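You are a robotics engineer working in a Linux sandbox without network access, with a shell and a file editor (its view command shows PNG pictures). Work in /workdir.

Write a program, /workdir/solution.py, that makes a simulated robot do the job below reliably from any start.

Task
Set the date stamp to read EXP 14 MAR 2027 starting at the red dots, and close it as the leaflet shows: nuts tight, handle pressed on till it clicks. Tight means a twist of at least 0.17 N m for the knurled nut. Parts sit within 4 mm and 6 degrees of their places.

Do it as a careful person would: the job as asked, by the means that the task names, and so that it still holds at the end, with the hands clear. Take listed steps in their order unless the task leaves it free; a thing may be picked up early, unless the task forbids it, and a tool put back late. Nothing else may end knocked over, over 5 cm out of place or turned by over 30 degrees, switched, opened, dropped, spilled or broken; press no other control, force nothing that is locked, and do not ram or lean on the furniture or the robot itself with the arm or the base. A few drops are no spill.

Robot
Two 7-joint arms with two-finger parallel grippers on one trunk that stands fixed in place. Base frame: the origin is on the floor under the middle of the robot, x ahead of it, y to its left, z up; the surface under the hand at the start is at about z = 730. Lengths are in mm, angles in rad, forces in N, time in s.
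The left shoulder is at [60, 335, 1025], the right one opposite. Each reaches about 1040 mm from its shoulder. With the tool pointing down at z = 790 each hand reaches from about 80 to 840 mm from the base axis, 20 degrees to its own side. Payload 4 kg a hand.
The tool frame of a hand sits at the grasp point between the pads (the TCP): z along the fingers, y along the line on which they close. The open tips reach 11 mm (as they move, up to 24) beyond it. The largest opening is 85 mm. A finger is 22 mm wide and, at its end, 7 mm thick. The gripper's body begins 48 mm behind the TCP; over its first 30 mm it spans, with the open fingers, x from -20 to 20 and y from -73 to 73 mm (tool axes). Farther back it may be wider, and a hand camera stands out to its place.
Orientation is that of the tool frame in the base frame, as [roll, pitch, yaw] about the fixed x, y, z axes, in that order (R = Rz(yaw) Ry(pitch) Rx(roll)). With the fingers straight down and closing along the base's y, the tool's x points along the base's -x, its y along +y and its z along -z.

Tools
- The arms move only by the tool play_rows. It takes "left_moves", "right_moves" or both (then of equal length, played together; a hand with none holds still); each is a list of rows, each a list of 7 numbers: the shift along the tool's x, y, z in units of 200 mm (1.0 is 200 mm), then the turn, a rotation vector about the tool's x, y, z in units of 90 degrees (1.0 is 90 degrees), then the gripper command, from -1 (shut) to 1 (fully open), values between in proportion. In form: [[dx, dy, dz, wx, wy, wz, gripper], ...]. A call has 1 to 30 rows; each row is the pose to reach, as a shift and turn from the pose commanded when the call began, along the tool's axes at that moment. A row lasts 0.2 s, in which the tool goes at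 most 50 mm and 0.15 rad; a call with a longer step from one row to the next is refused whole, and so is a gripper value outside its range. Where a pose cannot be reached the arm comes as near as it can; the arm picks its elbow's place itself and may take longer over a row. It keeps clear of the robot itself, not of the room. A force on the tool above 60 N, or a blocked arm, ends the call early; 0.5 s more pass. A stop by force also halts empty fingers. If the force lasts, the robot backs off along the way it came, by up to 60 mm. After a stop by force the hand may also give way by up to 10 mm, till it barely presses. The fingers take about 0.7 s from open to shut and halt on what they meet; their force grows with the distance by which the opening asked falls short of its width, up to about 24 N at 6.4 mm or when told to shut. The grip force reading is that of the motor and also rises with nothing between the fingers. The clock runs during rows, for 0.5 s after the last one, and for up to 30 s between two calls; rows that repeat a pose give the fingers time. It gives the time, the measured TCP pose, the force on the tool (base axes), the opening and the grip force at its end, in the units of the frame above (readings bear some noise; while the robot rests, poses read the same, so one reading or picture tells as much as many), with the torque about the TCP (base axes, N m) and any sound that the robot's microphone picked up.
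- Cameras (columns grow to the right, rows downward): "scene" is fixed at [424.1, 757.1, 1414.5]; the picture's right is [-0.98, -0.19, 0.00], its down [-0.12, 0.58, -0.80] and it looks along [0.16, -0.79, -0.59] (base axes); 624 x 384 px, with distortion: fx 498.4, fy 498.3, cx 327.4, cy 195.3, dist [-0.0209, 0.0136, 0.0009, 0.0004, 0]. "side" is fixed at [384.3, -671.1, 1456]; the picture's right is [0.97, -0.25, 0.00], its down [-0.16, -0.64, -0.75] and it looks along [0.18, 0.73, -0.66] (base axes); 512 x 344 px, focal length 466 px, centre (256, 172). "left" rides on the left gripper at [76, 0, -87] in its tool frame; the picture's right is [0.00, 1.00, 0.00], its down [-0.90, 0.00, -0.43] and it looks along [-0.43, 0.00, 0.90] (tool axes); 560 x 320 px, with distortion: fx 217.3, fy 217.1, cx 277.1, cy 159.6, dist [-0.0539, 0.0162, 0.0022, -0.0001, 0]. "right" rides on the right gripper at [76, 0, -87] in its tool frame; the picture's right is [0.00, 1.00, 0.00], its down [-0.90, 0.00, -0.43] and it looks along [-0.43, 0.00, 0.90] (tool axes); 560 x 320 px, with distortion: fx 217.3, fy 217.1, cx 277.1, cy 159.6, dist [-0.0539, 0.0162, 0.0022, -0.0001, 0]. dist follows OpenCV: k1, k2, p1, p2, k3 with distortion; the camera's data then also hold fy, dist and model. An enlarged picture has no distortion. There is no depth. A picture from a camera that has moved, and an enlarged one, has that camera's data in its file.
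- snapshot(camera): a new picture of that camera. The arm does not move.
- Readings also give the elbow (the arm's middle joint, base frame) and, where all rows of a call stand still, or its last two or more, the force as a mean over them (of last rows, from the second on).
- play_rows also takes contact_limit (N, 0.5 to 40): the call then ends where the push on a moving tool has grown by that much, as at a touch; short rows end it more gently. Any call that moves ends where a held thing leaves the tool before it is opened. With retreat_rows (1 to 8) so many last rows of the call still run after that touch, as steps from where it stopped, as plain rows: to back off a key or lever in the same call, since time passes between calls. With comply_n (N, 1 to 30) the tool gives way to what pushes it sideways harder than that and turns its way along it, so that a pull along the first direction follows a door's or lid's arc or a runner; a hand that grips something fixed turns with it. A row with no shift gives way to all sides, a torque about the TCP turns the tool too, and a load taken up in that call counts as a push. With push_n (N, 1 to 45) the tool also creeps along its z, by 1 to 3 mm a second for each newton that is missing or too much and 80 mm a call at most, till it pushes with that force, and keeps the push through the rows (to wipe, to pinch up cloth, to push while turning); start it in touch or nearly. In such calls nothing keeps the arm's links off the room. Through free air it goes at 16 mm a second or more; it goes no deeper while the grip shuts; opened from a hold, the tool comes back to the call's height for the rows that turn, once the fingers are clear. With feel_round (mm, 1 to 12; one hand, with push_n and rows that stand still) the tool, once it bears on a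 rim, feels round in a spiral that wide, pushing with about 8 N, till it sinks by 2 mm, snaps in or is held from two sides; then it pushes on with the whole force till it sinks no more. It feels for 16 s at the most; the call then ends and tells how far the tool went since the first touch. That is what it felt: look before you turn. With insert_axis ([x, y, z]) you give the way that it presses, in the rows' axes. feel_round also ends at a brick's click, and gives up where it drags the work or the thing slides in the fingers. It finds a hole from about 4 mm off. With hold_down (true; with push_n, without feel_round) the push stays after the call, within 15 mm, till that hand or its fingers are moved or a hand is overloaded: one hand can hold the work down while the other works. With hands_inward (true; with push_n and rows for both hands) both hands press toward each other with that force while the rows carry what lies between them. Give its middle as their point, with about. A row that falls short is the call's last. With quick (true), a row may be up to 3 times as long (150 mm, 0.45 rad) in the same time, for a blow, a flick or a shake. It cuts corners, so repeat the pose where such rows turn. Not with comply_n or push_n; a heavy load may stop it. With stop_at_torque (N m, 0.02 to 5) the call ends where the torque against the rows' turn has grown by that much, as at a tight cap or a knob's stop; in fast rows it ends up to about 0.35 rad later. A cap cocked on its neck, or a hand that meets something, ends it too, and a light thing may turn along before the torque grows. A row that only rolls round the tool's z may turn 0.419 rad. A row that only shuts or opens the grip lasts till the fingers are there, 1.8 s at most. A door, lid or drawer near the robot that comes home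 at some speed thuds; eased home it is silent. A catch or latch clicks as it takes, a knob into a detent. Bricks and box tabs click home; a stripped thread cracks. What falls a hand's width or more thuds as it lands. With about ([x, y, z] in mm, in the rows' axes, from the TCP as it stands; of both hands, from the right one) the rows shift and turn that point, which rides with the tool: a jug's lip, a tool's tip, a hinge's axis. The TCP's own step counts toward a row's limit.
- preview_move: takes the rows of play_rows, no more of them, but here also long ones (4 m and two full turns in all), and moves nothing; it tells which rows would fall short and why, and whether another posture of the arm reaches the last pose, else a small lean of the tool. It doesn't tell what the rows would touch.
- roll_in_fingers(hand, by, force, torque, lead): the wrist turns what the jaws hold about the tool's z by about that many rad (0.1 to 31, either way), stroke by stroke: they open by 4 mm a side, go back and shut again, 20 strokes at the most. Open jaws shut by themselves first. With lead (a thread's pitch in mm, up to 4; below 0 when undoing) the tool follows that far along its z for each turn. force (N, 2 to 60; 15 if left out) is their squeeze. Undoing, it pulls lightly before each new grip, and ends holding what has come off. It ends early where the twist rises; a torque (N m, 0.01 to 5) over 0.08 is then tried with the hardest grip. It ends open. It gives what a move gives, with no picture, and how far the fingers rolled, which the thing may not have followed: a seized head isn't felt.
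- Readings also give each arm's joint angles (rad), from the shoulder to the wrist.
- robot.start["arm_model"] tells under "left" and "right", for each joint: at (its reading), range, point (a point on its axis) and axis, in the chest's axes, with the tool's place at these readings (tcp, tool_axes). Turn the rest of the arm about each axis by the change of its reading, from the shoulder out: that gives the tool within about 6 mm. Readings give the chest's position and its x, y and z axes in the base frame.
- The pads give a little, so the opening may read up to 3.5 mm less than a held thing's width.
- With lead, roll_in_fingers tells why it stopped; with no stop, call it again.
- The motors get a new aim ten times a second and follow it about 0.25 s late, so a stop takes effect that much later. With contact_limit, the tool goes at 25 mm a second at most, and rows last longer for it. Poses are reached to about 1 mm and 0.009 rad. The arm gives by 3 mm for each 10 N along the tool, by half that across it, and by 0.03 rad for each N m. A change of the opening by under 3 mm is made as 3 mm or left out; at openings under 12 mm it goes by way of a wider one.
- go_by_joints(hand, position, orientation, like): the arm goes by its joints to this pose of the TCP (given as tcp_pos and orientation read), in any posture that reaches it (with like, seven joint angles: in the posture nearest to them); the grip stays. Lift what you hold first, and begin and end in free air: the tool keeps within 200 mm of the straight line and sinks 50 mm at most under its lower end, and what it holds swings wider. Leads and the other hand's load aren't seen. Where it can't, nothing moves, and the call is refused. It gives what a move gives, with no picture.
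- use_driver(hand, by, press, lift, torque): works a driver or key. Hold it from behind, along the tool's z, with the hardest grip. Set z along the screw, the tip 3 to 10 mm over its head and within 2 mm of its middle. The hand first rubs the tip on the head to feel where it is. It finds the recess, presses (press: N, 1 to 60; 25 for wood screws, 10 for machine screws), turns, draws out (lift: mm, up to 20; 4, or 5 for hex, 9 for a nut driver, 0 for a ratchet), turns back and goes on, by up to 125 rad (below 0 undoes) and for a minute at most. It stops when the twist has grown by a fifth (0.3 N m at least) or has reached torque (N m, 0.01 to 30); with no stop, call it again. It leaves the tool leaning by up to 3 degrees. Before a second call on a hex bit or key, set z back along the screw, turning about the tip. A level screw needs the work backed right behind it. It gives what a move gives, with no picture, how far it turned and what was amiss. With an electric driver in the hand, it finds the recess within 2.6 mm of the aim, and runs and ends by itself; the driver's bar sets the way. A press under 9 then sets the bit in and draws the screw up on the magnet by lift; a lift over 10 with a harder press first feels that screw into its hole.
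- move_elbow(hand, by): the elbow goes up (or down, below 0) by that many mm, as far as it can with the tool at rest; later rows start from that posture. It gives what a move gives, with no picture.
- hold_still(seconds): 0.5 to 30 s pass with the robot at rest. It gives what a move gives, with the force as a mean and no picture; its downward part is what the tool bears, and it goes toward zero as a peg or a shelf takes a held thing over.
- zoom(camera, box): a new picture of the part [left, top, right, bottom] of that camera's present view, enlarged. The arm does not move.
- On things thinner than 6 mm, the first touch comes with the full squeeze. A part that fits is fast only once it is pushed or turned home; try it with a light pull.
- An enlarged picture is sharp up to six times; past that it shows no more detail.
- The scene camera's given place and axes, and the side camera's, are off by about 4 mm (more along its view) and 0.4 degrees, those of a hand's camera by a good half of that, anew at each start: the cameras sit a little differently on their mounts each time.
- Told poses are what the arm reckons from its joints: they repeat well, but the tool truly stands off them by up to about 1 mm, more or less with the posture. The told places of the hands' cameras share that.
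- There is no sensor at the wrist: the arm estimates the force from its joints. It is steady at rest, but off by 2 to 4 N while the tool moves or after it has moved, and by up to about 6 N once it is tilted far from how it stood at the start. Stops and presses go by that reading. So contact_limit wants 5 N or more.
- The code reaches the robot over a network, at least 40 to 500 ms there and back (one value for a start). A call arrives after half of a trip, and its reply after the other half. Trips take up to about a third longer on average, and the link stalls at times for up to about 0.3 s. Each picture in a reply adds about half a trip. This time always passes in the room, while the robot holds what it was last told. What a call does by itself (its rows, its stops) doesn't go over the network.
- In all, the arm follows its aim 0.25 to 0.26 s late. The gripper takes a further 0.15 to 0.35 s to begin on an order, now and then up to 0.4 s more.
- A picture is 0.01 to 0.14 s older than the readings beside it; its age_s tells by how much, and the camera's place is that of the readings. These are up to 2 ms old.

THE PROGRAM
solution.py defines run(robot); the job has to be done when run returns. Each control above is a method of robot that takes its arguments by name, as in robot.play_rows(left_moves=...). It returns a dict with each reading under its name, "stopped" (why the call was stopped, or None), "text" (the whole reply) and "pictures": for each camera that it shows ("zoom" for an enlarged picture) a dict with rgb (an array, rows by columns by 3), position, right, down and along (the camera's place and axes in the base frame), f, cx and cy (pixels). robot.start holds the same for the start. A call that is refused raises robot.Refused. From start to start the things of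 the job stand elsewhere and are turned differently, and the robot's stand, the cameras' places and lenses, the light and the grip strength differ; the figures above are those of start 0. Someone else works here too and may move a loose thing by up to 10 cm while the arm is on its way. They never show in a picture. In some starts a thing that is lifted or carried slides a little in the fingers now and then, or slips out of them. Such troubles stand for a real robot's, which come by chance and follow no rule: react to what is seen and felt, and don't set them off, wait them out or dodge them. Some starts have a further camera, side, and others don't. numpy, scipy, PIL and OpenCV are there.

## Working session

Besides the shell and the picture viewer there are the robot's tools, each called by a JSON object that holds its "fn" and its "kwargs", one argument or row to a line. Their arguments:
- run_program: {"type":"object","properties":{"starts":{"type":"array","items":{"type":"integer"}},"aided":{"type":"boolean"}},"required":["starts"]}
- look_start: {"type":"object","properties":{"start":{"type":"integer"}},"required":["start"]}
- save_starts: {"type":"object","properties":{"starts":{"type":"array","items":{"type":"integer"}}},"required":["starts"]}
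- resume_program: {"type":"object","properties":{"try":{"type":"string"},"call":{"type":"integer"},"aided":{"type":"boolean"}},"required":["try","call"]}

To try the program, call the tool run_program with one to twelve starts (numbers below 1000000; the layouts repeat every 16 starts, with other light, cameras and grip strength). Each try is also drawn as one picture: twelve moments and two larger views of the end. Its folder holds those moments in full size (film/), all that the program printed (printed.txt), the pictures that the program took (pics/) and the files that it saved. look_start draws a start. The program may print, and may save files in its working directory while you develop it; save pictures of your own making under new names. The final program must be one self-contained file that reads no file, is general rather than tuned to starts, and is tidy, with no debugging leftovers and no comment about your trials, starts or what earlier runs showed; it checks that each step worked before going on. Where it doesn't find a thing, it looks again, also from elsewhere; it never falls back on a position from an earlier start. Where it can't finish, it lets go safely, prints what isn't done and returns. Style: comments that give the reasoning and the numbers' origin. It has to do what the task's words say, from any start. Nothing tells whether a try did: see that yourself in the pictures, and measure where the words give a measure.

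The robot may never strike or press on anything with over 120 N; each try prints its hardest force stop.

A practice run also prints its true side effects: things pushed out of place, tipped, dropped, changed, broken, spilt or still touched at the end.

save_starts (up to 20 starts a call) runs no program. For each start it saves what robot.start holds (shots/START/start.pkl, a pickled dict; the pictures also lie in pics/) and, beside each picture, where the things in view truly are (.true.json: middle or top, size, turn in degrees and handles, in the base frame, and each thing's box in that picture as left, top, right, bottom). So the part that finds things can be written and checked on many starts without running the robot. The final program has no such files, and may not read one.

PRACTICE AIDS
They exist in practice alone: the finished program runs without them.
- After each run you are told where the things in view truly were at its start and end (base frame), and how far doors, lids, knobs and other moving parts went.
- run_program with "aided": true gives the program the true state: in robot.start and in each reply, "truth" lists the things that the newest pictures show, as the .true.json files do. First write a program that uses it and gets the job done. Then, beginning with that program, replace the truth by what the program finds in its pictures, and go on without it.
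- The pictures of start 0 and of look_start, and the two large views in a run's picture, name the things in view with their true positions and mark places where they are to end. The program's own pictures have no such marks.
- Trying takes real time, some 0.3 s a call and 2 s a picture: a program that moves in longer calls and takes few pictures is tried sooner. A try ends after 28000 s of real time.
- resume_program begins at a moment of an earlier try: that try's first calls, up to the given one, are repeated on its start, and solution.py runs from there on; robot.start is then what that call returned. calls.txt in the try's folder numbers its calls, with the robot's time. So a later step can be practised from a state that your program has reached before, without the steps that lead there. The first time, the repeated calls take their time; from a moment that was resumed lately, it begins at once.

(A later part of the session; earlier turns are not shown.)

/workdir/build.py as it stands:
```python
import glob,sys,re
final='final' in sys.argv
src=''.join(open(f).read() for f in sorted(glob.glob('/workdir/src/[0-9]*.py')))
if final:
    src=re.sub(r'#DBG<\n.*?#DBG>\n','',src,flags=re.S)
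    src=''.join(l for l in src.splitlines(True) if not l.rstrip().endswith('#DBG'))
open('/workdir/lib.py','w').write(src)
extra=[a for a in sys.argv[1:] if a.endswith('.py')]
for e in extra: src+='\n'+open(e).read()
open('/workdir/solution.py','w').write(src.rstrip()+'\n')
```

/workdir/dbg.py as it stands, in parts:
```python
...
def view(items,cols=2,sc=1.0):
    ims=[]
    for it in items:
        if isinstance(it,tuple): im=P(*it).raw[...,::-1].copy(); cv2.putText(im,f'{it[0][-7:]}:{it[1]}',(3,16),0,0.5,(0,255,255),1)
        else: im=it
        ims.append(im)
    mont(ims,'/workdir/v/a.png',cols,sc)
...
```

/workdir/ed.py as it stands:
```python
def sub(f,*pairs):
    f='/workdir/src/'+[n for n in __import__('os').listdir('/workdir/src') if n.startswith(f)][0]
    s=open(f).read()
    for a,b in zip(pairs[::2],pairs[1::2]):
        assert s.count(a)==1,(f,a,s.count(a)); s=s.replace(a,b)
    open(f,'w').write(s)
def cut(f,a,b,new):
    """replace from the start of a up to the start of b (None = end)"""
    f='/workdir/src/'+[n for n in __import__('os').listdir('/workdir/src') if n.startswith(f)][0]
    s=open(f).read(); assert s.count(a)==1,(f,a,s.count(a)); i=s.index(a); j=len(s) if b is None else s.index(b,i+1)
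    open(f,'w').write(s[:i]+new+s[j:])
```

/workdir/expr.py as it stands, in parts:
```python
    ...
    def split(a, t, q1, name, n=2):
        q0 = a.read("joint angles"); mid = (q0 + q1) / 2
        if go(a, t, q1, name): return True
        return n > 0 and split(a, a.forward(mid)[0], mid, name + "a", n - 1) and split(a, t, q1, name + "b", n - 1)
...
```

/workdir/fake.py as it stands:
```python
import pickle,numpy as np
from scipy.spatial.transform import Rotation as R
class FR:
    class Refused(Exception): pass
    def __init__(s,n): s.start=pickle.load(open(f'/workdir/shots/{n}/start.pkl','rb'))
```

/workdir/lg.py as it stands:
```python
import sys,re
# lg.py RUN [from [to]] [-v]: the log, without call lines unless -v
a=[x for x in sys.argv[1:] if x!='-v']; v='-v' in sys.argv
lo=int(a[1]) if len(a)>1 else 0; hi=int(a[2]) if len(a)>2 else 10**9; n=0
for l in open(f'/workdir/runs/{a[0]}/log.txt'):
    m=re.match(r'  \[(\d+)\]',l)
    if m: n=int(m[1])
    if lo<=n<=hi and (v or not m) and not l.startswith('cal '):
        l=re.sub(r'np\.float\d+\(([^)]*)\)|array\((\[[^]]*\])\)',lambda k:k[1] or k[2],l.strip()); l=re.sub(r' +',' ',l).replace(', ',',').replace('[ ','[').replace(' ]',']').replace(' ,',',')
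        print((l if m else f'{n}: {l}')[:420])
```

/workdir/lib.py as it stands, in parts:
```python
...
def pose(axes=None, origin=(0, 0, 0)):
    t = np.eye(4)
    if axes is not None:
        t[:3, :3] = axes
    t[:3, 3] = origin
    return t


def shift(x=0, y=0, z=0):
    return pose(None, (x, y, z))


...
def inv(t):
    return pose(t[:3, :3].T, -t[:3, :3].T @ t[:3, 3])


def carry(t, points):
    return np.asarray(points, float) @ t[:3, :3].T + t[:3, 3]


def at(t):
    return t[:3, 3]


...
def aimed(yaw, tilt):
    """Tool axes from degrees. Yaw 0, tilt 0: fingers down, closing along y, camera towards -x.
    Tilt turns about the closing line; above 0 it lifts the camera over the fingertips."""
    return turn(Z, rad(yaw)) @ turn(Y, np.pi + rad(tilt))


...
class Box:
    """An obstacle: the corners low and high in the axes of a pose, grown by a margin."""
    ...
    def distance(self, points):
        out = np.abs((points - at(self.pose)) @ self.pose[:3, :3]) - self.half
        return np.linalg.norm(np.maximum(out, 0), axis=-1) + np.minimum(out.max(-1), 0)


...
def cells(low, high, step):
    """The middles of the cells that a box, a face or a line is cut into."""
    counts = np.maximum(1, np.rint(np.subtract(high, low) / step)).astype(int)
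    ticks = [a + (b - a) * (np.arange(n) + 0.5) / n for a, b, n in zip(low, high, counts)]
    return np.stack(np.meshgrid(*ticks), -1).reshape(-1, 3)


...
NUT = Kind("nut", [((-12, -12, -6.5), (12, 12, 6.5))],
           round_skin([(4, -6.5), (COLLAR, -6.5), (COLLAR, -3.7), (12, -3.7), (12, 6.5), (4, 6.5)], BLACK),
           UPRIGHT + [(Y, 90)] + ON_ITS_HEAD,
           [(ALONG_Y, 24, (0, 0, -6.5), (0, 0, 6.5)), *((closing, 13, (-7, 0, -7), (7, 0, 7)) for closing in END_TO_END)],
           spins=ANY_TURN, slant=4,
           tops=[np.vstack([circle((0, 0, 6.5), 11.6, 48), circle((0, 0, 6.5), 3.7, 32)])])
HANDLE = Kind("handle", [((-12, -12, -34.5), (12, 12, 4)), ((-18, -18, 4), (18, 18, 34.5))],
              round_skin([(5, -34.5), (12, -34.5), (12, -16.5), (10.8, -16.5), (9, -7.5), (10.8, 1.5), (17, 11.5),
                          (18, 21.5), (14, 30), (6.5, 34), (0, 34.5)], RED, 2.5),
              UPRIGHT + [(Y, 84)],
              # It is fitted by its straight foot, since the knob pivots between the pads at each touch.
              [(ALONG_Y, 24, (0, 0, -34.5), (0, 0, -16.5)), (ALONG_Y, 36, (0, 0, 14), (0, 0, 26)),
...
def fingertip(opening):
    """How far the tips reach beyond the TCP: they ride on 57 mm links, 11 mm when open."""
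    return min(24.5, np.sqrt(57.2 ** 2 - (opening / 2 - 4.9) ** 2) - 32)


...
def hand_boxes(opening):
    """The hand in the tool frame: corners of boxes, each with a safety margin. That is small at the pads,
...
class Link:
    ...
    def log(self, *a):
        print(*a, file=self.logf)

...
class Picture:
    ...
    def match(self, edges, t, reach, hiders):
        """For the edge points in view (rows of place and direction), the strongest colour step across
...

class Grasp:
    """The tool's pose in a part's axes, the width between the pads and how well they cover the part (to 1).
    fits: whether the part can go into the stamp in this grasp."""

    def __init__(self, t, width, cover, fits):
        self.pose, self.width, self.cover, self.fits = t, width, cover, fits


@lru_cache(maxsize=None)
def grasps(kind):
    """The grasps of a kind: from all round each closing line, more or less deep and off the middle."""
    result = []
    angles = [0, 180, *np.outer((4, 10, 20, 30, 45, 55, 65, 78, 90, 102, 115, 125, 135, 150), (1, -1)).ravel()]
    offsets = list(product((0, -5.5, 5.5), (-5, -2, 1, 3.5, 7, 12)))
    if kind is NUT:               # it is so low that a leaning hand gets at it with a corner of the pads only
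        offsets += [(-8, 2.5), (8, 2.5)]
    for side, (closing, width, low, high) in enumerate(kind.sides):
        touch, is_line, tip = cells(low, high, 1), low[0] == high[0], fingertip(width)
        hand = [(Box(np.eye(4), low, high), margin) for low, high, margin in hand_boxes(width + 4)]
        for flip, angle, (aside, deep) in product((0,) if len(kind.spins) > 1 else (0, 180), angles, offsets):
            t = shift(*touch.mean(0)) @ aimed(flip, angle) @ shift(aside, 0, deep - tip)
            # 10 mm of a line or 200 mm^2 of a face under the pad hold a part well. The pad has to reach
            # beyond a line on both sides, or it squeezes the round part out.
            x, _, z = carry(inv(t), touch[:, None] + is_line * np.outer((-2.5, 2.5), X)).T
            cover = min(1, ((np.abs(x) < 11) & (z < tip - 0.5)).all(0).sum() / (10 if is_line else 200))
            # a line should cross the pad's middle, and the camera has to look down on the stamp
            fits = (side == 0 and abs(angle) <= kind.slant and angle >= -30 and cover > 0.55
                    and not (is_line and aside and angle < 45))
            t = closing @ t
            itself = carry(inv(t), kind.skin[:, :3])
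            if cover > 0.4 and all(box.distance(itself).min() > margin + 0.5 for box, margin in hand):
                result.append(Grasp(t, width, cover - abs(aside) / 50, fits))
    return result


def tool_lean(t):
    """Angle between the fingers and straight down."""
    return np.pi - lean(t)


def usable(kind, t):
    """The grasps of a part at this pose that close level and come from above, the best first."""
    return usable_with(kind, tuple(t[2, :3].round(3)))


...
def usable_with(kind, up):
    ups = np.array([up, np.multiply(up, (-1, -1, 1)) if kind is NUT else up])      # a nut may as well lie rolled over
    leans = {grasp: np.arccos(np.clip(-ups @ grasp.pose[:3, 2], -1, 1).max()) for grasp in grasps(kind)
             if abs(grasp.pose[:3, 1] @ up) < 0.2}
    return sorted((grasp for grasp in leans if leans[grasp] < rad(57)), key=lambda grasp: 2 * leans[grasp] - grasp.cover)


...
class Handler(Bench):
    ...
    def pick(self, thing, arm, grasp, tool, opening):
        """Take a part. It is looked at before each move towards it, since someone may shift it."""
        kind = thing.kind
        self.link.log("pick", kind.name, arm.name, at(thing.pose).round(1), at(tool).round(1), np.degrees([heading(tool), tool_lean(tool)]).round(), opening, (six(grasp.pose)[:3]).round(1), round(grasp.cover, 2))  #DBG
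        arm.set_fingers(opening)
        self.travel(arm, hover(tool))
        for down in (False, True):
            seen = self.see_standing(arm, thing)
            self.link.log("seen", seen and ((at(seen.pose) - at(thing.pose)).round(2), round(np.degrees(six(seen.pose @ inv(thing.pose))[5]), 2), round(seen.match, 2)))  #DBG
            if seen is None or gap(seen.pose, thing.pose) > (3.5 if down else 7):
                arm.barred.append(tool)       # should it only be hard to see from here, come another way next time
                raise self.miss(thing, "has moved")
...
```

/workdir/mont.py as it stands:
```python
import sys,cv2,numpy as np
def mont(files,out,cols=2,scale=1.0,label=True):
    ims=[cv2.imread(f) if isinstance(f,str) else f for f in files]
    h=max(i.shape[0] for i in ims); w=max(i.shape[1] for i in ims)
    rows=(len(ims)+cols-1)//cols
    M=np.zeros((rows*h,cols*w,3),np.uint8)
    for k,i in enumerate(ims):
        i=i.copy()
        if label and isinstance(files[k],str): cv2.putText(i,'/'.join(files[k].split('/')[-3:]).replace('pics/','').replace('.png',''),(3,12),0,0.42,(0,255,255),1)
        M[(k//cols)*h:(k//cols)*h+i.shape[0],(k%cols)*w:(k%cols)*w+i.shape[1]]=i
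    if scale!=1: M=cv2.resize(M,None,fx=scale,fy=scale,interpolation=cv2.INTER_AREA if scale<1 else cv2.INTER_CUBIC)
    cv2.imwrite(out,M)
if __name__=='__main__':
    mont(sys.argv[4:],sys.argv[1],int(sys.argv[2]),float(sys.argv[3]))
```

```bash
cd /workdir; for r in 82 91 85; do echo "== $r"; n=$(grep -o "done 13 at call [0-9]*" runs/033_start$r/log.txt | awk '{print $5}'); python3 lg.py 033_start$r $n 2000 | grep -v "stock" | cut -c1-150 | head -48; done
```

```text
== 82
518: == done 13 at call 518
520: pick handle left [713.6 -144.1 759.] [685.7 -142.4 775.7] [-3. 29.] 47.0 [-13.7 0. 29.6] 1.0
523: seen ([-0.72,0.1,0.],-0.1,0.86)
526: seen ([1.3,-0.18,0.],-1.17,0.86)
530: put [534.3 -35.2 777.8] [-120. 55.]
534: MISSED the handle left the fingers
== 91
527: == done 13 at call 527
529: pick handle left [792.6 112.4 758.] [789.6 113.4 771.1] [9. 13.] 85.0 [-13.2 -2.8 0.] 0.4
532: seen ([0.44,0.13,0.],-0.68,0.9)
535: seen ([0.32,-0.61,0.],0.33,0.84)
539: put [455.2 -115.2 758.] [91. 13.]
547: pick handle right [454.2 -115.9 758.] [482.2 -115.2 774.7] [-179. 29.] 52.0 [-13.7 0. 29.6] 1.0
551: seen ([0.63,0.54,0.],-0.89,0.88)
554: seen ([-1.71,-0.38,0.],-0.95,0.85)
558: put [395.2 104.8 776.8] [-60. 55.]
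559: MISSED the handle left the fingers
569: pick handle right [418.7 72.4 758.] [409.1 93.5 776.2] [115. 6.] 52.0 [-20.5 0. -21.1] 1.0
572: seen ([0.37,0.03,0.],-0.26,0.82)
575: seen ([-0.26,1.6,0.],-0.82,0.74)
579: MISSED the handle left the fingers
589: pick handle right [434.7 93.9 758.] [425. 114.9 776.2] [115. 6.] 52.0 [-20.5 0. -21.1] 1.0
592: seen ([0.44,-0.45,0.],-0.52,0.81)
595: seen ([-0.55,2.36,0.],1.06,0.73)
599: MISSED the handle left the fingers
609: pick handle right [422.2 112.1 758.] [435.7 87.6 774.7] [119. 29.] 52.0 [-13.7 0. 29.6] 1.0
612: seen ([0.77,-0.22,0.],-1.0,0.89)
615: seen ([-0.78,1.56,0.],0.25,0.86)
619: put [455.2 -115.2 776.8] [-30. 55.]
621: MISSED the handle left the fingers
633: pick handle right [482.4 -42.9 758.] [467.6 -60.7 776.2] [-130. 6.] 52.0 [-20.5 0. -21.1] 1.0
636: seen ([-0.39,-1.1,0.],0.53,0.85)
639: seen ([-0.49,0.39,0.],0.01,0.78)
642: put [395.2 104.8 758.] [-180. 6.]
644: MISSED the handle left the fingers
654: pick handle right [385.7 107.2 758.] [410.9 95. 774.7] [154. 29.] 52.0 [-13.7 0. 29.6] 1.0
657: seen ([0.02,-0.14,0.],0.66,0.87)
660: seen ([-0.95,0.51,0.],0.33,0.86)
664: put [455.2 -115.2 776.8] [-30. 55.]
667: held ([2.93,0.39,-0.],[0.,0.,0.],0.87)
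672: pick handle right [456.1 -116.2 776.8] [459.6 -131.9 769.3] [103. 55.] 52.0 [16.1 0. -7.5] 0.49
675: seen ([0.62,0.22,0.],2.76,0.71)
678: seen ([0.18,-0.14,0.],2.57,0.71)
686: held ([-0.66,0.21,0.],[0.,0.,0.],0.55)
687: local [0.46 0.48 0.] 0.43
691: seat [-0.37 0.05 1.6] [0. 0. 0.]
696: over right (0,0,95.5) 0
697: local [0.33 -0.03 0.] 0.78
700: pressed 15 0.3
701: pressed 25 -0.5
702: == done 14 at call 702
== 85
465: == done 13 at call 465
467: pick handle right [710.8 -238.1 759.8] [687.8 -235. 779.1] [-8. 29.] 52.0 [-16.8 0. 25.1] 0.89
471: seen ([-1.25,-0.77,0.],-0.48,0.87)
474: seen ([1.4,-0.08,0.],1.42,0.85)
478: put [534.3 -65.8 778.6] [-45. 55.]
482: held ([7.9,0.88,0.],[0.,0.,0.],0.56)
487: pick handle left [537.5 -68. 778.6] [521.8 -64.2 771.1] [-14. 55.] 52.0 [16.1 0. -7.5] 0.49
492: seen ([0.75,0.3,0.],1.54,0.73)
495: seen ([-0.32,-0.07,0.],0.93,0.73)
500: held ([1.98,0.17,0.],[0.,0.,0.],0.63)
501: local [0.55 0.74 0.] 0.45
505: seat [3.60e-01 1.00e-02 2.17e+01] [0. 0. 0.]
509: seat [-2.40e-01 -2.00e-02 2.12e+01] [-0.6 1. 0.]
513: seat [0.35 -0.85 18.3] [0.6 -1. 0.]
516: seat [0.06 -0.18 19.4] [-1.2 0. 0.]
519: seat [-0.15 0.05 18.6] [-0.6 -1. 0.]
522: seat [-0.04 -0.43 21.1] [0.6 1. 0.]
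525: seat [4.60e-01 1.00e-02 2.02e+01] [1.2 0. 0.]
528: seat [0.46 -0.92 20.1] [-1.8 1. 0.]
531: seat [-0.25 -0.74 17.1] [-1.8 -1. -0.]
534: seat [-0.84 -0.66 20.6] [0. 2.1 0.]
538: seat [-0.15 -0.31 16.3] [-0. -2.1 0.]
541: seat [-0.45 -1.43 19.2] [1.8 1. 0.]
545: seat [-0.35 -0.05 18.1] [1.8 -1. 0.]
548: seat [0.06 -0.86 20.2] [-1.2 2.1 0.]
551: seat [0.25 0.49 17.5] [1.2 -2.1 0.]
554: seat [0.55 -0.98 17.] [-2.4 0. 0.]
557: seat [-0.05 -0.71 15.3] [-1.2 -2.1 0.]
560: seat [-0.84 -0.97 20.3] [1.2 2.1 0.]
564: seat [-1.05 -0.59 18.4] [2.4 0. 0.]
568: seat [-0.14 -0.66 19.] [-2.4 2.1 0.]
572: seat [-0.34 -0.3 20.2] [-0.6 3.1 0.]
576: seat [-0.55 -0.8 14.] [-2.4 -2.1 -0.]
578: seat [-0.65 -2.37 17.9] [2.4 2.1 0.]
582: seat [0.34 -0.37 14.2] [0.6 -3.1 0.]
585: seat [-0.35 0.38 16.6] [2.4 -2.1 0.]
588: seat [0.16 -0.02 17.9] [-3. 1. 0.]
591: seat [0.05 -0.34 15.3] [-3. -1. -0.]
593: seat [-1.14 -1.7 18.8] [0.6 3.1 0.]
597: seat [-0.15 -0.07 14.] [-0.6 -3.1 0.]
600: seat [-0.44 -1.04 18.2] [3. 1. 0.]
604: seat [-0.05 -0.16 16.7] [3. -1. 0.]
605: MISSED the handle does not go into its place
606: put [534.3 -65.8 778.6] [-15. 55.]
608: held ([-5.1,0.39,-0.],[0.,0.,0.],0.6)
615: MISSED the handle is not where it was
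625: pick handle right [548.6 -67.2 759.8] [575.5 -74.9 776.5] [164. 29.] 52.0 [-13.7 0. 29.6] 1.0
628: seen ([0.09,-1.32,0.],-1.03,0.85)
```

```bash
cd /workdir; python3 lg.py 033_start82 526 536 -v | grep -v picture| cut -c1-200; echo; python3 lg.py 033_start91 554 560 -v | grep -v picture | cut -c1-200;  python3 lg.py 033_start91 575 580 -v | grep -v picture| cut -c1-200; python3 lg.py 033_start91 595 600 -v | grep -v picture| cut -c1-200;  python3 lg.py 033_start91 615 622 -v | grep -v picture| cut -c1-200; python3 lg.py 033_start91 639 645 -v | grep -v picture| cut -c1-200
```

```text
526: seen ([1.3,-0.18,0.],-1.17,0.86)
[527] 1622.6 play_rows left p[686.1,-142.5,775.7] F[-3.6,0.6,0.9] T[-0.2,-0.5,0.34] w47.1 g0.1
[528] 1624.3 play_rows left p[686.1,-142.5,775.8] F[-3.6,0.6,1.0] T[-0.21,-0.5,0.33] w35.3 g41.0
[530] 1626.8 play_rows left p[685.4,-142.7,825.9] F[-4.0,0.7,-0.4] T[-0.15,-0.61,0.19] w35.3 g40.9
530: put [534.3 -35.2 777.8] [-120. 55.]
[531] 1628.3 go_by_joints left p[685.4,-142.3,876.5] F[-3.8,0.6,0.3] T[-0.15,-0.56,0.02] w35.3 g41.3
[532] 1632.8 go_by_joints left p[606.6,-90.4,861.3] F[-2.6,-0.1,-0.6] T[0.27,-0.35,0.11] w35.3 g41.0
[533] 1636.7 go_by_joints left p[527.8,-47.1,907.4] F[-2.6,-0.3,-1.9] T[0.39,-0.11,-0.07] w35.3 g40.7
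[534] 1638.3 go_by_joints left p[526.6,-46.9,857.9] F[-2.9,-1.2,-0.3] T[0.29,-0.07,0.08] w0.0 g30.0 stopped (left hand): the held thing left the tool; the commanded pose is now the measured one stoppe
534: MISSED the handle left the fingers
[535] 1643.4 go_by_joints left p[489.8,-8.8,998.8] F[-2.9,0.6,1.9] T[-0.07,-0.4,0.08] w0.0 g29.2 heard: thud

554: seen ([-1.71,-0.38,0.],-0.95,0.85)
[555] 1595.1 play_rows right p[480.8,-115.9,774.6] F[-1.9,1.6,-0.1] T[-0.23,-0.3,0.46] w52.1 g0.0
[556] 1596.9 play_rows right p[480.9,-115.9,774.8] F[-1.7,1.4,0.3] T[-0.25,-0.3,0.49] w34.6 g23.5
[558] 1599.4 play_rows right p[481.1,-115.5,824.6] F[-1.3,-0.5,-2.2] T[-0.04,-0.07,0.33] w34.6 g23.7
558: put [395.2 104.8 776.8] [-60. 55.]
[559] 1611.1 go_by_joints right p[401.2,91.0,856.0] F[-2.3,-1.4,-2.0] T[0.17,-0.28,-0.17] w0.0 g19.0 stopped (right hand): the held thing left the tool; the commanded pose is now the measured one stop
559: MISSED the handle left the fingers
[560] 1615.3 go_by_joints right p[367.8,58.0,998.1] F[0.4,-0.8,-0.4] T[0.35,-0.11,0.12] w0.0 g19.3
575: seen ([-0.26,1.6,0.],-0.82,0.74)
[576] 1646.1 play_rows right p[410.2,95.8,776.6] F[-0.5,-1.0,0.2] T[0.24,0.02,0.3] w52.5 g0.1
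[577] 1647.7 play_rows right p[410.9,95.1,776.6] F[-0.2,-0.5,0.0] T[0.21,-0.03,0.25] w22.4 g23.4
[579] 1649.8 play_rows right p[409.9,95.0,826.0] F[-1.1,-1.1,-0.9] T[0.15,-0.25,0.04] w0.0 g18.4 stopped in row 5 (right hand): the held thing left the tool; the commanded pose is now the measured one
579: MISSED the handle left the fingers
[580] 1653.7 go_by_joints right p[393.2,30.5,997.4] F[-1.6,-0.6,0.1] T[0.27,-0.37,0.03] w0.0 g18.4
595: seen ([-0.55,2.36,0.],1.06,0.73)
[596] 1686.4 play_rows right p[424.6,117.1,776.9] F[-1.4,-0.3,-0.3] T[0.17,-0.38,0.2] w52.1 g0.1
[597] 1688.2 play_rows right p[424.7,117.3,778.0] F[-0.6,-0.5,1.3] T[0.22,-0.29,0.23] w22.8 g23.6
[599] 1690.7 play_rows right p[424.6,117.6,827.2] F[-1.8,0.2,-0.6] T[-0.03,-0.33,0.14] w0.0 g19.3 stopped in row 5 (right hand): the held thing left the tool; the commanded pose is now the measured on
599: MISSED the handle left the fingers
[600] 1694.8 go_by_joints right p[408.7,51.9,997.8] F[0.3,-0.6,-0.3] T[0.24,-0.06,0.04] w0.0 g19.4
615: seen ([-0.78,1.56,0.],0.25,0.86)
[616] 1721.7 play_rows right p[435.3,87.7,774.6] F[-1.1,-1.2,-0.4] T[0.06,-0.23,0.12] w51.4 g0.1
[617] 1723.3 play_rows right p[435.6,88.3,774.9] F[-2.2,-1.4,-0.7] T[0.25,-0.41,0.07] w35.3 g23.8
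[619] 1725.5 play_rows right p[435.5,88.6,825.1] F[-1.3,-0.9,-1.5] T[0.06,-0.25,0.05] w35.3 g23.7
619: put [455.2 -115.2 776.8] [-30. 55.]
[620] 1727.0 go_by_joints right p[435.7,89.0,875.5] F[-1.1,-2.4,-0.5] T[0.23,-0.21,-0.11] w35.3 g24.1
[621] 1733.7 go_by_joints right p[464.8,-64.8,888.4] F[-0.2,-3.4,-2.4] T[0.17,0.06,0.09] w0.0 g18.0 stopped (right hand): the held thing left the tool; the commanded pose is now the measured one stopp
621: MISSED the handle left the fingers
[622] 1737.9 go_by_joints right p[417.0,-90.7,997.6] F[0.1,-0.8,0.9] T[0.18,-0.12,0.16] w0.0 g18.1
639: seen ([-0.49,0.39,0.],0.01,0.78)
[640] 1779.5 play_rows right p[467.4,-61.9,776.9] F[-0.4,-0.5,0.7] T[0.0,-0.15,0.29] w22.4 g24.0
[642] 1781.6 play_rows right p[467.9,-61.9,826.9] F[-1.4,0.7,-1.1] T[-0.19,-0.19,0.3] w22.4 g23.4
642: put [395.2 104.8 758.] [-180. 6.]
[643] 1783.1 go_by_joints right p[467.9,-61.5,877.3] F[-0.5,0.2,0.4] T[0.11,-0.11,0.21] w22.0 g23.7
[644] 1796.1 go_by_joints right p[378.3,96.5,827.2] F[-1.1,-0.1,-1.0] T[0.04,-0.37,0.25] w0.0 g19.5 stopped (right hand): the held thing left the tool; the commanded pose is now the measured one stopp
644: MISSED the handle left the fingers
[645] 1802.8 go_by_joints right p[375.2,47.1,997.7] F[-1.7,-1.6,0.7] T[0.13,-0.3,0.2] w0.0 g19.8
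```

```bash
cd /workdir; python3 -c "
from dbg import *
import glob
def last(r,lo,hi): return [int(f[-8:-4]) for f in sorted(glob.glob(f'runs/{r}/p*.pkl')) if lo<=int(f[-8:-4])<=hi]
print(last('033_start82',520,536),last('033_start91',554,600),last('033_start85',474,501))
view([('033_start82',n) for n in last('033_start82',526,536)][:3]+[('033_start91',n) for n in (575,578)]+[('033_start85',n) for n in (482,492,495,500)],3,0.8)"
```

```text
[520, 523, 526, 529, 536] [554, 557, 561, 563, 565, 567, 569, 572, 575, 578, 581, 583, 585, 587, 589, 592, 595, 598] [474, 477, 482, 487, 492, 495, 497, 500, 501]
```

View /workdir/v/a.png

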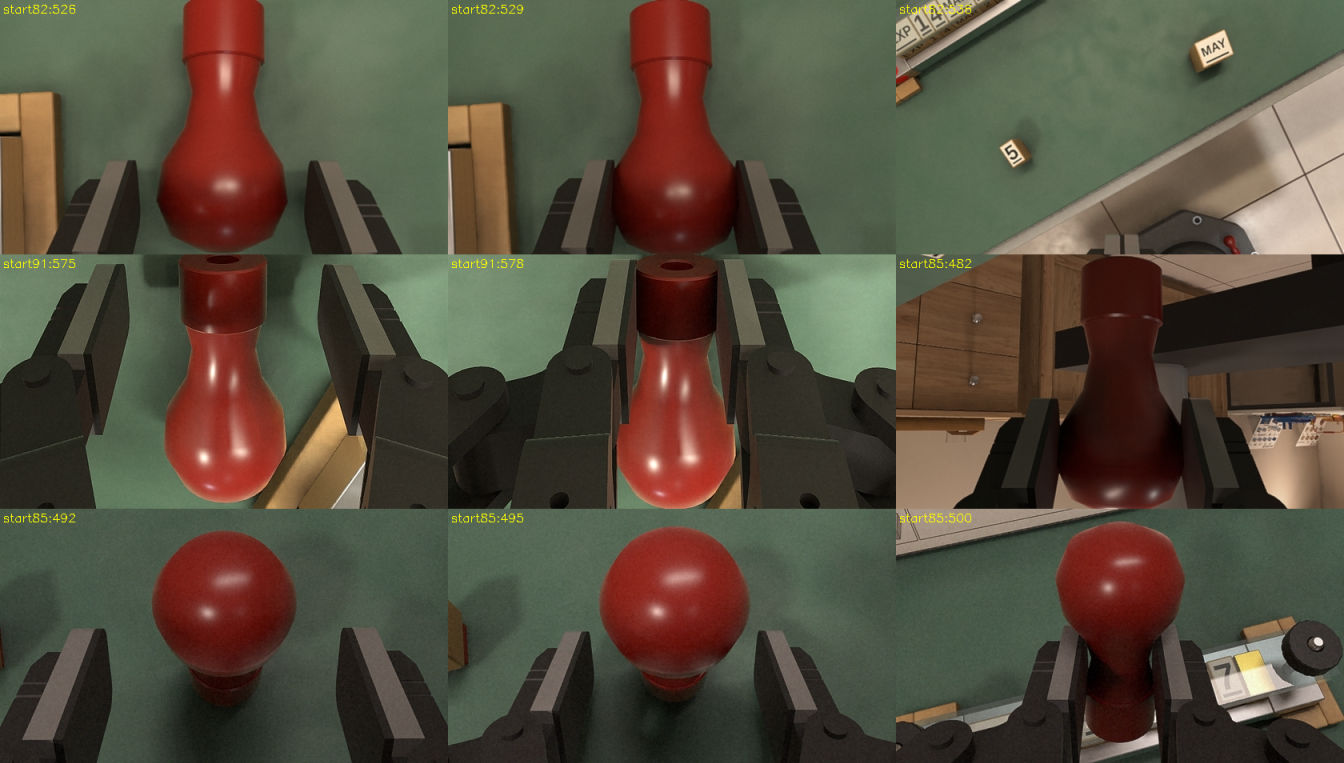

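```bash
cd /workdir; cat > t31.py <<'EOF'
import re,glob,collections,numpy as np
S=collections.defaultdict(lambda:[0,0,0.]); rows=[]; per=collections.defaultdict(list)
for f in sorted(glob.glob('runs/0[123][0-9]_*/log.txt')):
    run=f.split('/')[1]
    if run<'015' or run[:3] in('030',): continue
    cur=None; t=0
    for l in open(f):
        m=re.match(r'  \[(\d+)\] ([\d.]+) (\w+) .* p\[(.*?)\].* w([\d.]+) g([\d.]+)',l)
        if l.startswith('pick'):
            k=l.split()[1]; b=re.findall(r'\[(.*?)\]',l); g=tuple(round(float(x)) for x in b[3].split()) if len(b)>3 else None
            ln=round(float(b[2].split()[1])); cur=dict(k=k if k in('handle','nut','plate','wedge','tipped') else 'block',g=g,ln=ln,t0=None,held=False)
        elif m and cur:
            t=float(m[2]); w=float(m[5]); g=float(m[6])
            if cur['t0'] is None and g>15 and w>5: cur['t0']=t; cur['grip']=g; cur['n']=0
            elif cur['t0'] is not None:
                key=(cur['k'],(cur['g'],cur['ln']) if cur['k']=='handle' else '')
                cur['n']+=1
                if w<3:
                    S[key][0]+=1; S[key][1]+=1; S[key][2]+=t-cur['t0']; rows.append((run[1:].replace('_start','/'),cur['k'],m[3][:4],cur['n'],round(t-cur['t0']),round(cur['grip']))); cur=None
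                elif g<10: S[key][0]+=1; S[key][2]+=t-cur['t0']; per[run].append(cur['grip']); cur=None
for k,v in sorted(S.items(),key=str): 
    if v[0]>2 or v[1]: print(k,v[0],v[1],round(v[2]/v[0]))
print(*[' '.join(map(str,r))+';' for r in rows])
print(np.percentile([np.median(v) for v in per.values()],[0,10,25,50,75,100]),len(per))
EOF
python3 t31.py
```

```text
('block', '') 492 6 18
('handle', ((-12, -6, 0), 26)) 3 0 17
('handle', ((-13, -3, 0), 13)) 5 0 17
('handle', ((-14, 0, 30), 29)) 15 3 17
('handle', ((-16, 0, 32), 29)) 27 0 22
('handle', ((-20, 0, -21), 6)) 6 3 11
('handle', ((-20, 0, 24), 6)) 4 0 16
('handle', ((-21, 0, -26), 6)) 3 0 19
('handle', ((-23, 0, 20), 6)) 5 0 19
('handle', ((0, 0, 32), 0)) 4 0 13
('handle', ((0, 0, 37), 0)) 12 0 31
('handle', ((16, 0, -8), 55)) 23 0 33
('nut', '') 127 4 16
('plate', '') 93 3 15
('tipped', '') 50 1 12
('wedge', '') 108 4 19
19/25 block play 1 2 32; 20/30 block go_b 2 16 26; 20/30 nut go_b 2 4 26; 20/33 wedge play 1 2 35; 20/41 block go_b 3 8 31; 20/41 tipped go_b 2 4 31; 20/43 block go_b 2 3 34; 25/49 block go_b 2 4 41; 25/49 block go_b 8 25 41; 25/56 nut go_b 2 4 28; 28/16 nut go_b 4 15 35; 31/22 plate play 3 8 36; 31/22 plate play 3 8 35; 31/3 plate play 1 2 41; 32/3 wedge go_b 2 8 41; 32/3 wedge go_b 2 4 41; 33/81 nut go_b 2 4 36; 33/82 handle go_b 5 14 41; 33/91 wedge go_b 3 7 24; 33/91 handle go_b 2 14 24; 33/91 handle play 1 2 23; 33/91 handle play 1 2 24; 33/91 handle go_b 3 10 24; 33/91 handle go_b 3 17 24;
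[22.65 26.28 30.75 33.85 38.65 43.8 ] 75
```

```bash
cd /workdir; python3 lg.py 033_start85 625 900 | grep -v stock | cut -c1-130 | awk '/seat/{n++; if(n>4) next} !/seat/{n=0} {print}'; python3 lg.py 033_start85 495 506 -v | grep -v picture| cut -c1-130; grep -h -A12 "^pick handle.*\[16.1" runs/0[23]*/log.txt | grep -c . ; for d in runs/025_* runs/033_*; do n=$(grep -o "done 13 at call [0-9]*" $d/log.txt | awk '{print $5}'); [ -n "$n" ] && echo $(basename $d | cut -c2-3,10-) $(python3 lg.py $(basename $d) $n 2000 | grep -E "held|seat" | sed -E 's/^[0-9]+: //; s/,\[0.,0.,0.\]//; s/ \[[^]]*\]$//' | head -6| tr '\n' ' '); done
```

```text
625: pick handle right [548.6 -67.2 759.8] [575.5 -74.9 776.5] [164. 29.] 52.0 [-13.7 0. 29.6] 1.0
628: seen ([0.09,-1.32,0.],-1.03,0.85)
631: seen ([-1.57,0.53,0.],0.21,0.83)
635: put [533.7 94.2 778.6] [-45. 55.]
639: held ([8.81,-0.21,0.],[0.,0.,0.],0.63)
644: pick handle left [538.2 92.1 778.6] [522.3 89.1 771.1] [11. 55.] 52.0 [16.1 0. -7.5] 0.49
648: seen ([2.47,0.96,0.],-2.64,0.67)
651: seen ([-1.86,-0.62,0.],0.29,0.68)
657: held ([-2.06,-0.51,0.],[0.,0.,0.],0.6)
658: local [1.74 0.01 0.] 0.82
662: seat [0.29 -0.45 17.88] [0. 0. 0.]
665: seat [-0.1 0.12 18.98] [-0.6 1. 0.]
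668: seat [-0.11 -0.21 16.88] [0.6 -1. 0.]
671: seat [0.09 0.26 17.88] [-1.2 0. 0.]
736: follow 13.8
739: seat [1.08 -0.28 15.28] [2.4 -2.1 0.]
742: seat [-0.3 -0.07 17.48] [-3. 1. 0.]
745: seat [0.19 -0.7 14.48] [-3. -1. -0.]
747: seat [-1.6 -1.86 18.28] [0.6 3.1 0.]
752: follow 13.7
754: seat [-1.31 -1.69 16.68] [3. 1. 0.]
758: seat [0.39 -0.32 16.68] [3. -1. 0.]
759: MISSED the handle does not go into its place
760: put [534.3 -65.8 778.6] [-15. 55.]
762: held ([-0.52,0.37,-0.],[0.,0.,0.],0.62)
801: pick handle right [555. -67. 759.8] [582.3 -73.3 776.5] [167. 29.] 52.0 [-13.7 0. 29.6] 1.0
804: seen ([-0.73,-1.53,0.],1.73,0.87)
807: seen ([-1.3,0.3,0.],-0.41,0.82)
811: put [533.7 94.2 778.6] [-45. 55.]
815: held ([6.67,0.5,-0.],[0.,0.,0.],0.62)
820: pick handle left [535.9 91.8 778.6] [520.3 87.9 771.1] [14. 55.] 52.0 [16.1 0. -7.5] 0.49
824: seen ([2.12,0.96,0.],-0.84,0.69)
827: seen ([-1.69,-0.65,0.],-2.32,0.71)
833: held ([-1.18,0.06,0.],[0.,0.,0.],0.6)
834: local [1.97 -0.2 0.] 0.78
838: seat [0.03 -0.1 2.7] [0. 0. 0.]
839: follow 2.3
845: over right (0,0,95.5) 2
846: local [1.53 -0.59 0.] 0.87
849: pressed 15 -1.7
850: pressed 25 -2.2
851: == done 14 at call 851
495: seen ([-0.32,-0.07,0.],0.93,0.73)
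[496] 1464.8 play_rows left p[522.6,-64.4,771.1] F[-4.1,-0.6,-0.4] T[-0.07,-0.58,0.0] w22.3 g26.5
[498] 1467.2 play_rows left p[522.5,-64.0,821.0] F[-3.6,-1.4,-1.7] T[0.07,-0.71,-0.09] w22.3 g26.7
[499] 1469.3 go_by_joints left p[679.2,-21.0,865.9] F[-6.1,-0.3,-1.0] T[-0.06,-0.68,-0.17] w22.3 g26.6
500: held ([1.98,0.17,0.],[0.,0.,0.],0.63)
501: local [0.55 0.74 0.] 0.45
[502] 1472.0 play_rows left {'contact_limit': 8.0} p[680.1,-21.0,845.0] F[-4.5,-0.6,0.1] T[0.02,-0.47,0.12] w22.3 g27.1
[503] 1472.9 play_rows left {'contact_limit': 8.0} p[681.7,-20.8,840.2] F[-5.3,-0.4,-0.1] T[-0.17,-0.54,-0.01] w22.3 g26.9
[504] 1473.9 play_rows left {'contact_limit': 8.0} p[681.8,-20.8,838.1] F[-8.6,0.2,4.9] T[0.03,-0.51,0.25] w22.3 g27.0
[505] 1475.5 play_rows left {'contact_limit': 8.0} p[681.5,-21.2,837.3] F[-3.8,-0.2,-1.5] T[-0.06,-0.44,-0.1] w22.0 g26.6 stopped 
505: seat [3.60e-01 1.00e-02 2.17e+01] [0. 0. 0.]
[506] 1476.6 play_rows left p[681.6,-21.0,842.4] F[-4.3,-1.1,-3.6] T[-0.1,-0.84,-0.09] w22.0 g26.1
384
2548 held ([4.91,0.02,0.],0.61) held ([1.77,1.11,-0.01],0.86) held ([-1.51,0.59,-0.],0.58) seat [-0.04 0.56 1.2]
2550 held ([1.48,-0.51,-0.],0.86) held ([-0.43,-0.11,-0.],0.58) seat [-0.31 0.41 1.7]
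2551 held ([1.24,0.11,-0.],0.84) held ([-1.52,-0.32,0.],0.61) seat [-0.27 -0.54 16.11] seat [0.13 -0.18 15.81] seat [0.42 -0.1 1.01]
2552 held ([-0.58,-0.37,0.],0.66) held ([6.55,0.2,0.],0.88) held ([-1.75,-0.26,0.],0.59) seat [0.56 -0.03 1.7]
2553 held ([4.61,-0.58,0.],0.87) held ([0.1,0.83,-0.],0.55) seat [-0.23 0.84 1.3]
2557 held ([-1.32,0.59,0.],0.7) held ([-0.86,0.59,0.],0.73) held ([0.79,-0.91,0.],0.53) seat [-0.01 -0.64 1.4]
2558 held ([2.14,-0.5,-0.],0.63) held ([3.,1.03,0.],0.8) held ([-0.32,0.87,0.],0.56) seat [0.2 -0.15 16.1] seat [1.31 0.31 15.5] seat [0.4 0.59 16.4]
2560 held None held ([-1.88,-0.22,0.],0.52) seat [0.36 0.38 1.]
2561 held ([1.21,-0.51,-0.],0.75) held ([1.44,-0.5,0.],0.56) seat [-0.15 -0.09 1.79]
3380 held ([6.51,0.75,0.],0.83) held ([-1.93,-0.48,0.],0.6) seat [-0.29 1.44 1.41]
3381 held ([5.51,1.55,0.],0.82) held ([-2.07,0.7,0.],0.57) seat [-0.25 0.35 17.99] seat [0.16 0.42 17.99] seat [0.15 0.89 17.99] seat [-0.05 0.66 17.49]
3382
3383 held ([1.,0.23,0.],0.78) held ([0.16,0.62,0.],0.59) seat [0.71 -0.56 15.8] seat [0.3 -0.1 15.9] seat [-0.49 0.08 15.6] seat [0.41 -0.76 1.3]
3384 held ([3.43,0.88,0.],0.83) held ([-1.7,-0.04,-0.],0.58) seat [0.58 -0.01 1.6]
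3385 held ([7.9,0.88,0.],0.56) held ([1.98,0.17,0.],0.63) seat [3.60e-01 1.00e-02 2.17e+01] seat [-2.40e-01 -2.00e-02 2.12e+01] seat [0.35 -0.85 18.3] seat [0.06 -0.18 19.4]
3386 held ([2.72,0.45,-0.],0.79) held ([-1.26,1.7,-0.],0.6) seat [0.02 0.11 16.3] seat [0.22 -0.03 16.2] seat [-0.48 0.55 1.4]
3387 held None held ([-0.06,1.73,0.01],0.59) seat [0.11 0.72 1.6]
3388 held None held ([0.34,-0.37,0.],0.58) seat [0.42 0.45 2.]
3389 held ([0.89,1.08,0.],0.8) held ([0.06,-0.28,0.],0.56) seat [-0.22 0.28 1.6]
3390 held ([6.35,0.81,0.],0.78) held ([-3.54,0.19,-0.],0.6) seat [-0.04 0.65 1.39]
3391 held ([2.93,0.39,-0.],0.87) held ([-0.66,0.21,0.],0.55) seat [-0.37 0.05 1.6]
```

```bash
cd /workdir; cat > e_tmp.py <<'EOF'
from ed import *
cut('60','class Grasp:','def tool_lean','''class Grasp:
    """The tool's pose in a part's axes, the width between the pads and how safe the hold is (about 0 to 1).
    fits: whether the part can go into the stamp in this grasp."""

    def __init__(self, t, width, merit, fits):
        self.pose, self.width, self.merit, self.fits = t, width, merit, fits


def cover(points, is_line, tip, spare):
    """How well a pad covers these points of a part (tool frame, 1 mm apart): 10 mm of a line or 200 mm^2 of a face
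    hold it fully. The pad has to reach spare mm beyond a line on both sides, or it squeezes the round part out."""
    x, _, z = (points[:, None] + np.outer((-1, 1), spare)).T
    return min(1, ((np.abs(x) < 11) & (z < tip - 0.5)).all(0).sum() / (10 if is_line else 200))


@lru_cache(maxsize=None)
def grasps(kind):
    """The grasps of a kind: from all round each closing line, more or less deep and off the middle."""
    result = []
    angles = [0, 180, *np.outer((4, 10, 20, 30, 45, 55, 65, 78, 90, 102, 115, 125, 135, 150), (1, -1)).ravel()]
    offsets = list(product((0, -5.5, 5.5), (-5, -2, 1, 3.5, 7, 12)))
    # a leaning hand gets at the low nut and at the handle's foot with a corner of the pads only
    offsets += {NUT: [(-8, 2.5), (8, 2.5)], HANDLE: [(-9, 7), (9, 7)]}.get(kind, [])
    for side, (closing, width, low, high) in enumerate(kind.sides):
        touch, is_line, tip = cells(low, high, 1), low[0] == high[0], fingertip(width)
        hand = [(Box(np.eye(4), low, high), margin) for low, high, margin in hand_boxes(width + 4)]
        lever = np.linalg.norm(carry(closing, touch.mean(0)) - kind.skin[:, :3].mean(0))
        for flip, angle, (aside, deep) in product((0,) if len(kind.spins) > 1 else (0, 180), angles, offsets):
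            t = shift(*touch.mean(0)) @ aimed(flip, angle) @ shift(aside, 0, deep - tip)
            held, amply = (cover(carry(inv(t), touch), is_line, tip, is_line * spare * t[0, :3]) for spare in (2.5, 5))
            # a line should cross the pad's middle, and the camera has to look down on the stamp
            fits = (side == 0 and abs(angle) <= kind.slant and angle >= -30 and held > 0.55
                    and not (is_line and aside and angle < 45))
            t = closing @ t
            itself = carry(inv(t), kind.skin[:, :3])
            if held > 0.4 and all(box.distance(itself).min() > margin + 0.5 for box, margin in hand):
                result.append(Grasp(t, width, held + 0.3 * amply * is_line - abs(aside) / 50 - lever / 100, fits))
    return result


''')
sub('60','2 * leans[grasp] - grasp.cover','2 * leans[grasp] - grasp.merit')
sub('80','round(grasp.cover, 2)','round(grasp.merit, 2)')
EOF
python3 e_tmp.py; python3 build.py; cat t23.py; python3 - <<'EOF'
from lib import *
np.set_printoptions(precision=1,suppress=True)
for nm,t in (('stand',HANDLE.upright),('lie',HANDLE.rests[1])):
    print(nm,[(at(g.pose).round(1).tolist(),round(np.degrees(tool_lean(t@g.pose))),round(float(g.merit),2),int(g.fits),round(float((t@g.pose@shift(z=fingertip(g.width)))[2,3]-11*abs((t@g.pose)[2,0])),1)) for g in usable(HANDLE,t) if (g.fits or nm=='lie')][:12])
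EOF
```

```text
from t11 import *
for n in map(int,sys.argv[1:]):
    j=setup(n); th=[t for t in j.things if t.kind is HANDLE]
    if not th: print(n,'no handle'); continue
    th=th[0]; j.things=[th]+[t for t in j.things if t.kind in SPARES]; p=at(th.pose).copy(); out=[]
    j.fitted=[Thing(PLATE,j.frame@shift(0,0,21.5))]+[Thing(NUT,j.frame@shift(x,0,33)) for x in STUDS]
    goal=j.frame@shift(0,0,61); t0=time.time()
    fitting=[(a,g) for a,g in j.holds(HANDLE,goal) if g.fits and j.fit_for(a,HANDLE,g,goal)]
    if n==int(sys.argv[1]): print([(a.name[0],six(g.pose)[[0,2]].round().tolist(),round(np.degrees(tool_lean(g.pose))),round(g.cover,2)) for a,g in fitting])
    for yaw in range(0,360,30):
        th.pose=shift(*p[:2],742)@turn(Z,rad(yaw))@HANDLE.rests[1]; s=''
        for it in range(4):
            m=j.plan(th,fitting)
            if m is None: s+='--'; break
            (a,g,tool,op),pl=m; s+=f"{g.width}"[0]
            if pl is None: s+=f"@{np.degrees(tool_lean(tool)):.0f}"; break
            t=next(pl); s+='u' if lean(t)<.2 else 'L'; th.pose=next(j.ways_to_take(th,[(a,g)],t))[2]@inv(g.pose)
        out.append(s)
    print(n,len(fitting),p[:2].round(),*out,round(time.time()-t0),'s',flush=True)
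stand [([12.4, 0.0, -13.1], 45, 1.03, 1, -3.7), ([8.8, 0.0, -16.7], 45, 1.03, 1, -7.3), ([14.8, 0.0, -10.7], 45, 0.97, 1, -1.3), ([12.7, 0.0, -20.6], 45, 0.92, 1, -11.2), ([16.3, 0.0, -17.0], 45, 0.83, 1, -7.6), ([14.3, 0.0, -15.5], 55, 1.03, 1, -4.0), ([10.2, 0.0, -18.3], 55, 1.03, 1, -6.9), ([17.2, 0.0, -13.5], 55, 0.94, 1, -2.0), ([16.6, 0.0, -8.9], 45, 0.58, 1, 0.5), ([13.4, 0.0, -22.8], 55, 0.92, 1, -11.4), ([11.2, 0.0, -11.0], 55, 0.92, 1, 0.5), ([17.5, 0.0, -20.0], 55, 0.83, 1, -8.5)]
lie [([-16.3, 0.0, 23.5], 6, 1.12, 0, 9.7), ([-11.4, 0.0, 22.4], 6, 1.12, 0, 4.7), ([-16.7, 0.0, 20.0], 6, 1.12, 0, 9.7), ([-11.7, 0.0, 20.0], 6, 1.12, 0, 4.7), ([-17.1, 0.0, -21.9], 6, 1.03, 0, 4.9), ([-12.2, 0.0, -22.9], 6, 1.03, 0, -0.1), ([-17.5, 0.0, -25.5], 6, 1.03, 0, 4.9), ([-12.5, 0.0, -25.5], 6, 1.03, 0, -0.1), ([-15.2, 0.0, 28.8], 6, 1.01, 0, 9.1), ([-10.3, 0.0, 27.8], 6, 1.01, 0, 4.1), ([-17.5, 0.0, 18.1], 6, 1.01, 0, 10.3), ([-12.6, 0.0, 17.0], 6, 1.01, 0, 5.3)]
```

```bash
cd /workdir; python3 - <<'EOF'
from lib import *
def low(t,g): return round(float((t@g.pose@shift(z=fingertip(g.width)))[2,3]-11*abs((t@g.pose)[2,0])),1)
for nm,t in (('stand',HANDLE.upright),('lie',HANDLE.rests[1])):
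    print(nm,[(at(g.pose).round(1)[[0,2]].tolist(),round(np.degrees(tool_lean(t@g.pose))),round(float(g.merit),2),int(g.fits),low(t,g)) for g in usable(HANDLE,t) if low(t,g)>2 and (g.fits or nm=='lie' and g in usable(HANDLE,HANDLE.upright))][:12])
EOF
sed -i 's/g.cover/g.merit/' t23.py; python3 t23.py 2 3 5 11 13
```

```text
stand [([14.0, -8.9], 55, 0.83, 1, 2.5), ([16.1, -7.5], 55, 0.31, 1, 3.9)]
lie [([-13.7, 29.6], 29, 1.12, 0, 6.3), ([-10.5, 34.1], 29, 0.98, 0, 3.7), ([-12.7, 22.2], 29, 0.98, 0, 4.6), ([-17.2, -13.5], 29, 0.94, 0, 4.6), ([-16.8, 25.1], 29, 0.92, 0, 9.0), ([-17.5, -20.0], 29, 0.83, 0, 4.2), ([-11.8, 31.8], 39, 1.12, 0, 5.4), ([-16.5, 31.6], 29, 0.74, 0, 9.4), ([-12.1, 24.4], 39, 0.98, 0, 5.0), ([-13.4, 36.1], 29, 0.63, 0, 6.7), ([-14.8, -10.7], 39, 0.97, 0, 3.4), ([-15.7, 27.9], 39, 0.92, 0, 8.9)]
[('l', [14.0, -9.0], 55, np.float64(0.83)), ('r', [14.0, -9.0], 55, np.float64(0.83)), ('l', [16.0, -8.0], 55, np.float64(0.31)), ('r', [16.0, -8.0], 55, np.float64(0.31))]
2 4 [ 714. -143.] 3L3u2@55 3L3u2@55 3L3u2@55 3u2@55 3u2@55 3L3u2@55 3u2@55 3u2@55 3u2@55 3u2@55 3L3u2@55 3L3u2@55 16 s
3 4 [755. 144.] 3L3u2@55 3L3u2@55 3L3u2@55 3L3u2@55 3L3u2@55 2L3u2@55 3u2@55 3u2@55 3u2@55 3u2@55 3L3u2@55 3L3u2@55 19 s
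5 4 [ 711. -234.] 3L3u2@55 3L3u2@55 3L3u2@55 3u2@55 3u2@55 3u2@55 3u2@55 3u2@55 3u2@55 3u2@55 3L3u2@55 3L3u2@55 9 s
11 4 [793. 113.] 2L3u2@55 2L3u2@55 6L3u2@55 6L3u2@55 3u2@55 3u2@55 3u2@55 3u2@55 3u2@55 6L3u2@55 3L3u2@55 2L3u2@55 5 s
13 4 [ 738. -299.] 3L3u2@55 3L3u2@55 3L3u2@55 3u2@55 3u2@55 3u2@55 3u2@55 3u2@55 3u2@55 3u2@55 3L3u2@55 3L3u2@55 3 s
```

```bash
cd /workdir; sed -i 's/HANDLE: \[(-9, 7), (9, 7)\]/HANDLE: [(-7, 5), (7, 5)]/' src/60_grasps.py; python3 build.py; python3 - <<'EOF'
from lib import *
def low(t,g): return round(float((t@g.pose@shift(z=fingertip(g.width)))[2,3]-11*abs((t@g.pose)[2,0])),1)
t=HANDLE.upright
print([(at(g.pose).round(1)[[0,2]].tolist(),round(np.degrees(tool_lean(t@g.pose))),round(float(g.merit),2),int(g.fits),low(t,g)) for g in usable(HANDLE,t) if low(t,g)>2 and g.fits])
for aside,deep in ((7,5),(7.5,5.5),(9,7),(5.5,3.5),(5.5,1)):
    g=shift(0,0,-25.5)@aimed(0,55)@shift(aside,0,deep-24.5); it=carry(inv(g),HANDLE.skin[:,:3])
    print(aside,deep,at(g).round(1),[round(float(Box(np.eye(4),l,h).distance(it).min()-m),1) for l,h,m in hand_boxes(28)][:9])
EOF
```

```text
[([12.0, -8.6], 55, 0.89, 1, 2.9), ([14.0, -8.9], 55, 0.83, 1, 2.5), ([16.1, -7.5], 55, 0.31, 1, 3.9)]
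7 5 [12.   0.  -8.6] [1.1, 8.6, 1.7, 16.7, 1.1, 8.6, 1.7, 16.7, 23.9]
7.5 5.5 [11.3  0.  -8.5] [1.1, 8.6, 1.3, 16.2, 1.1, 8.6, 1.3, 16.2, 23.4]
9 7 [ 9.2  0.  -8.1] [1.1, 8.6, -0.3, 14.6, 1.1, 8.6, -0.3, 14.6, 21.6]
5.5 3.5 [14.   0.  -8.9] [1.1, 8.6, 3.1, 18.4, 1.1, 8.6, 3.1, 18.4, 25.7]
5.5 1 [16.1  0.  -7.5] [1.1, 8.6, 4.6, 20.5, 1.1, 8.6, 4.6, 20.5, 28.1]
```

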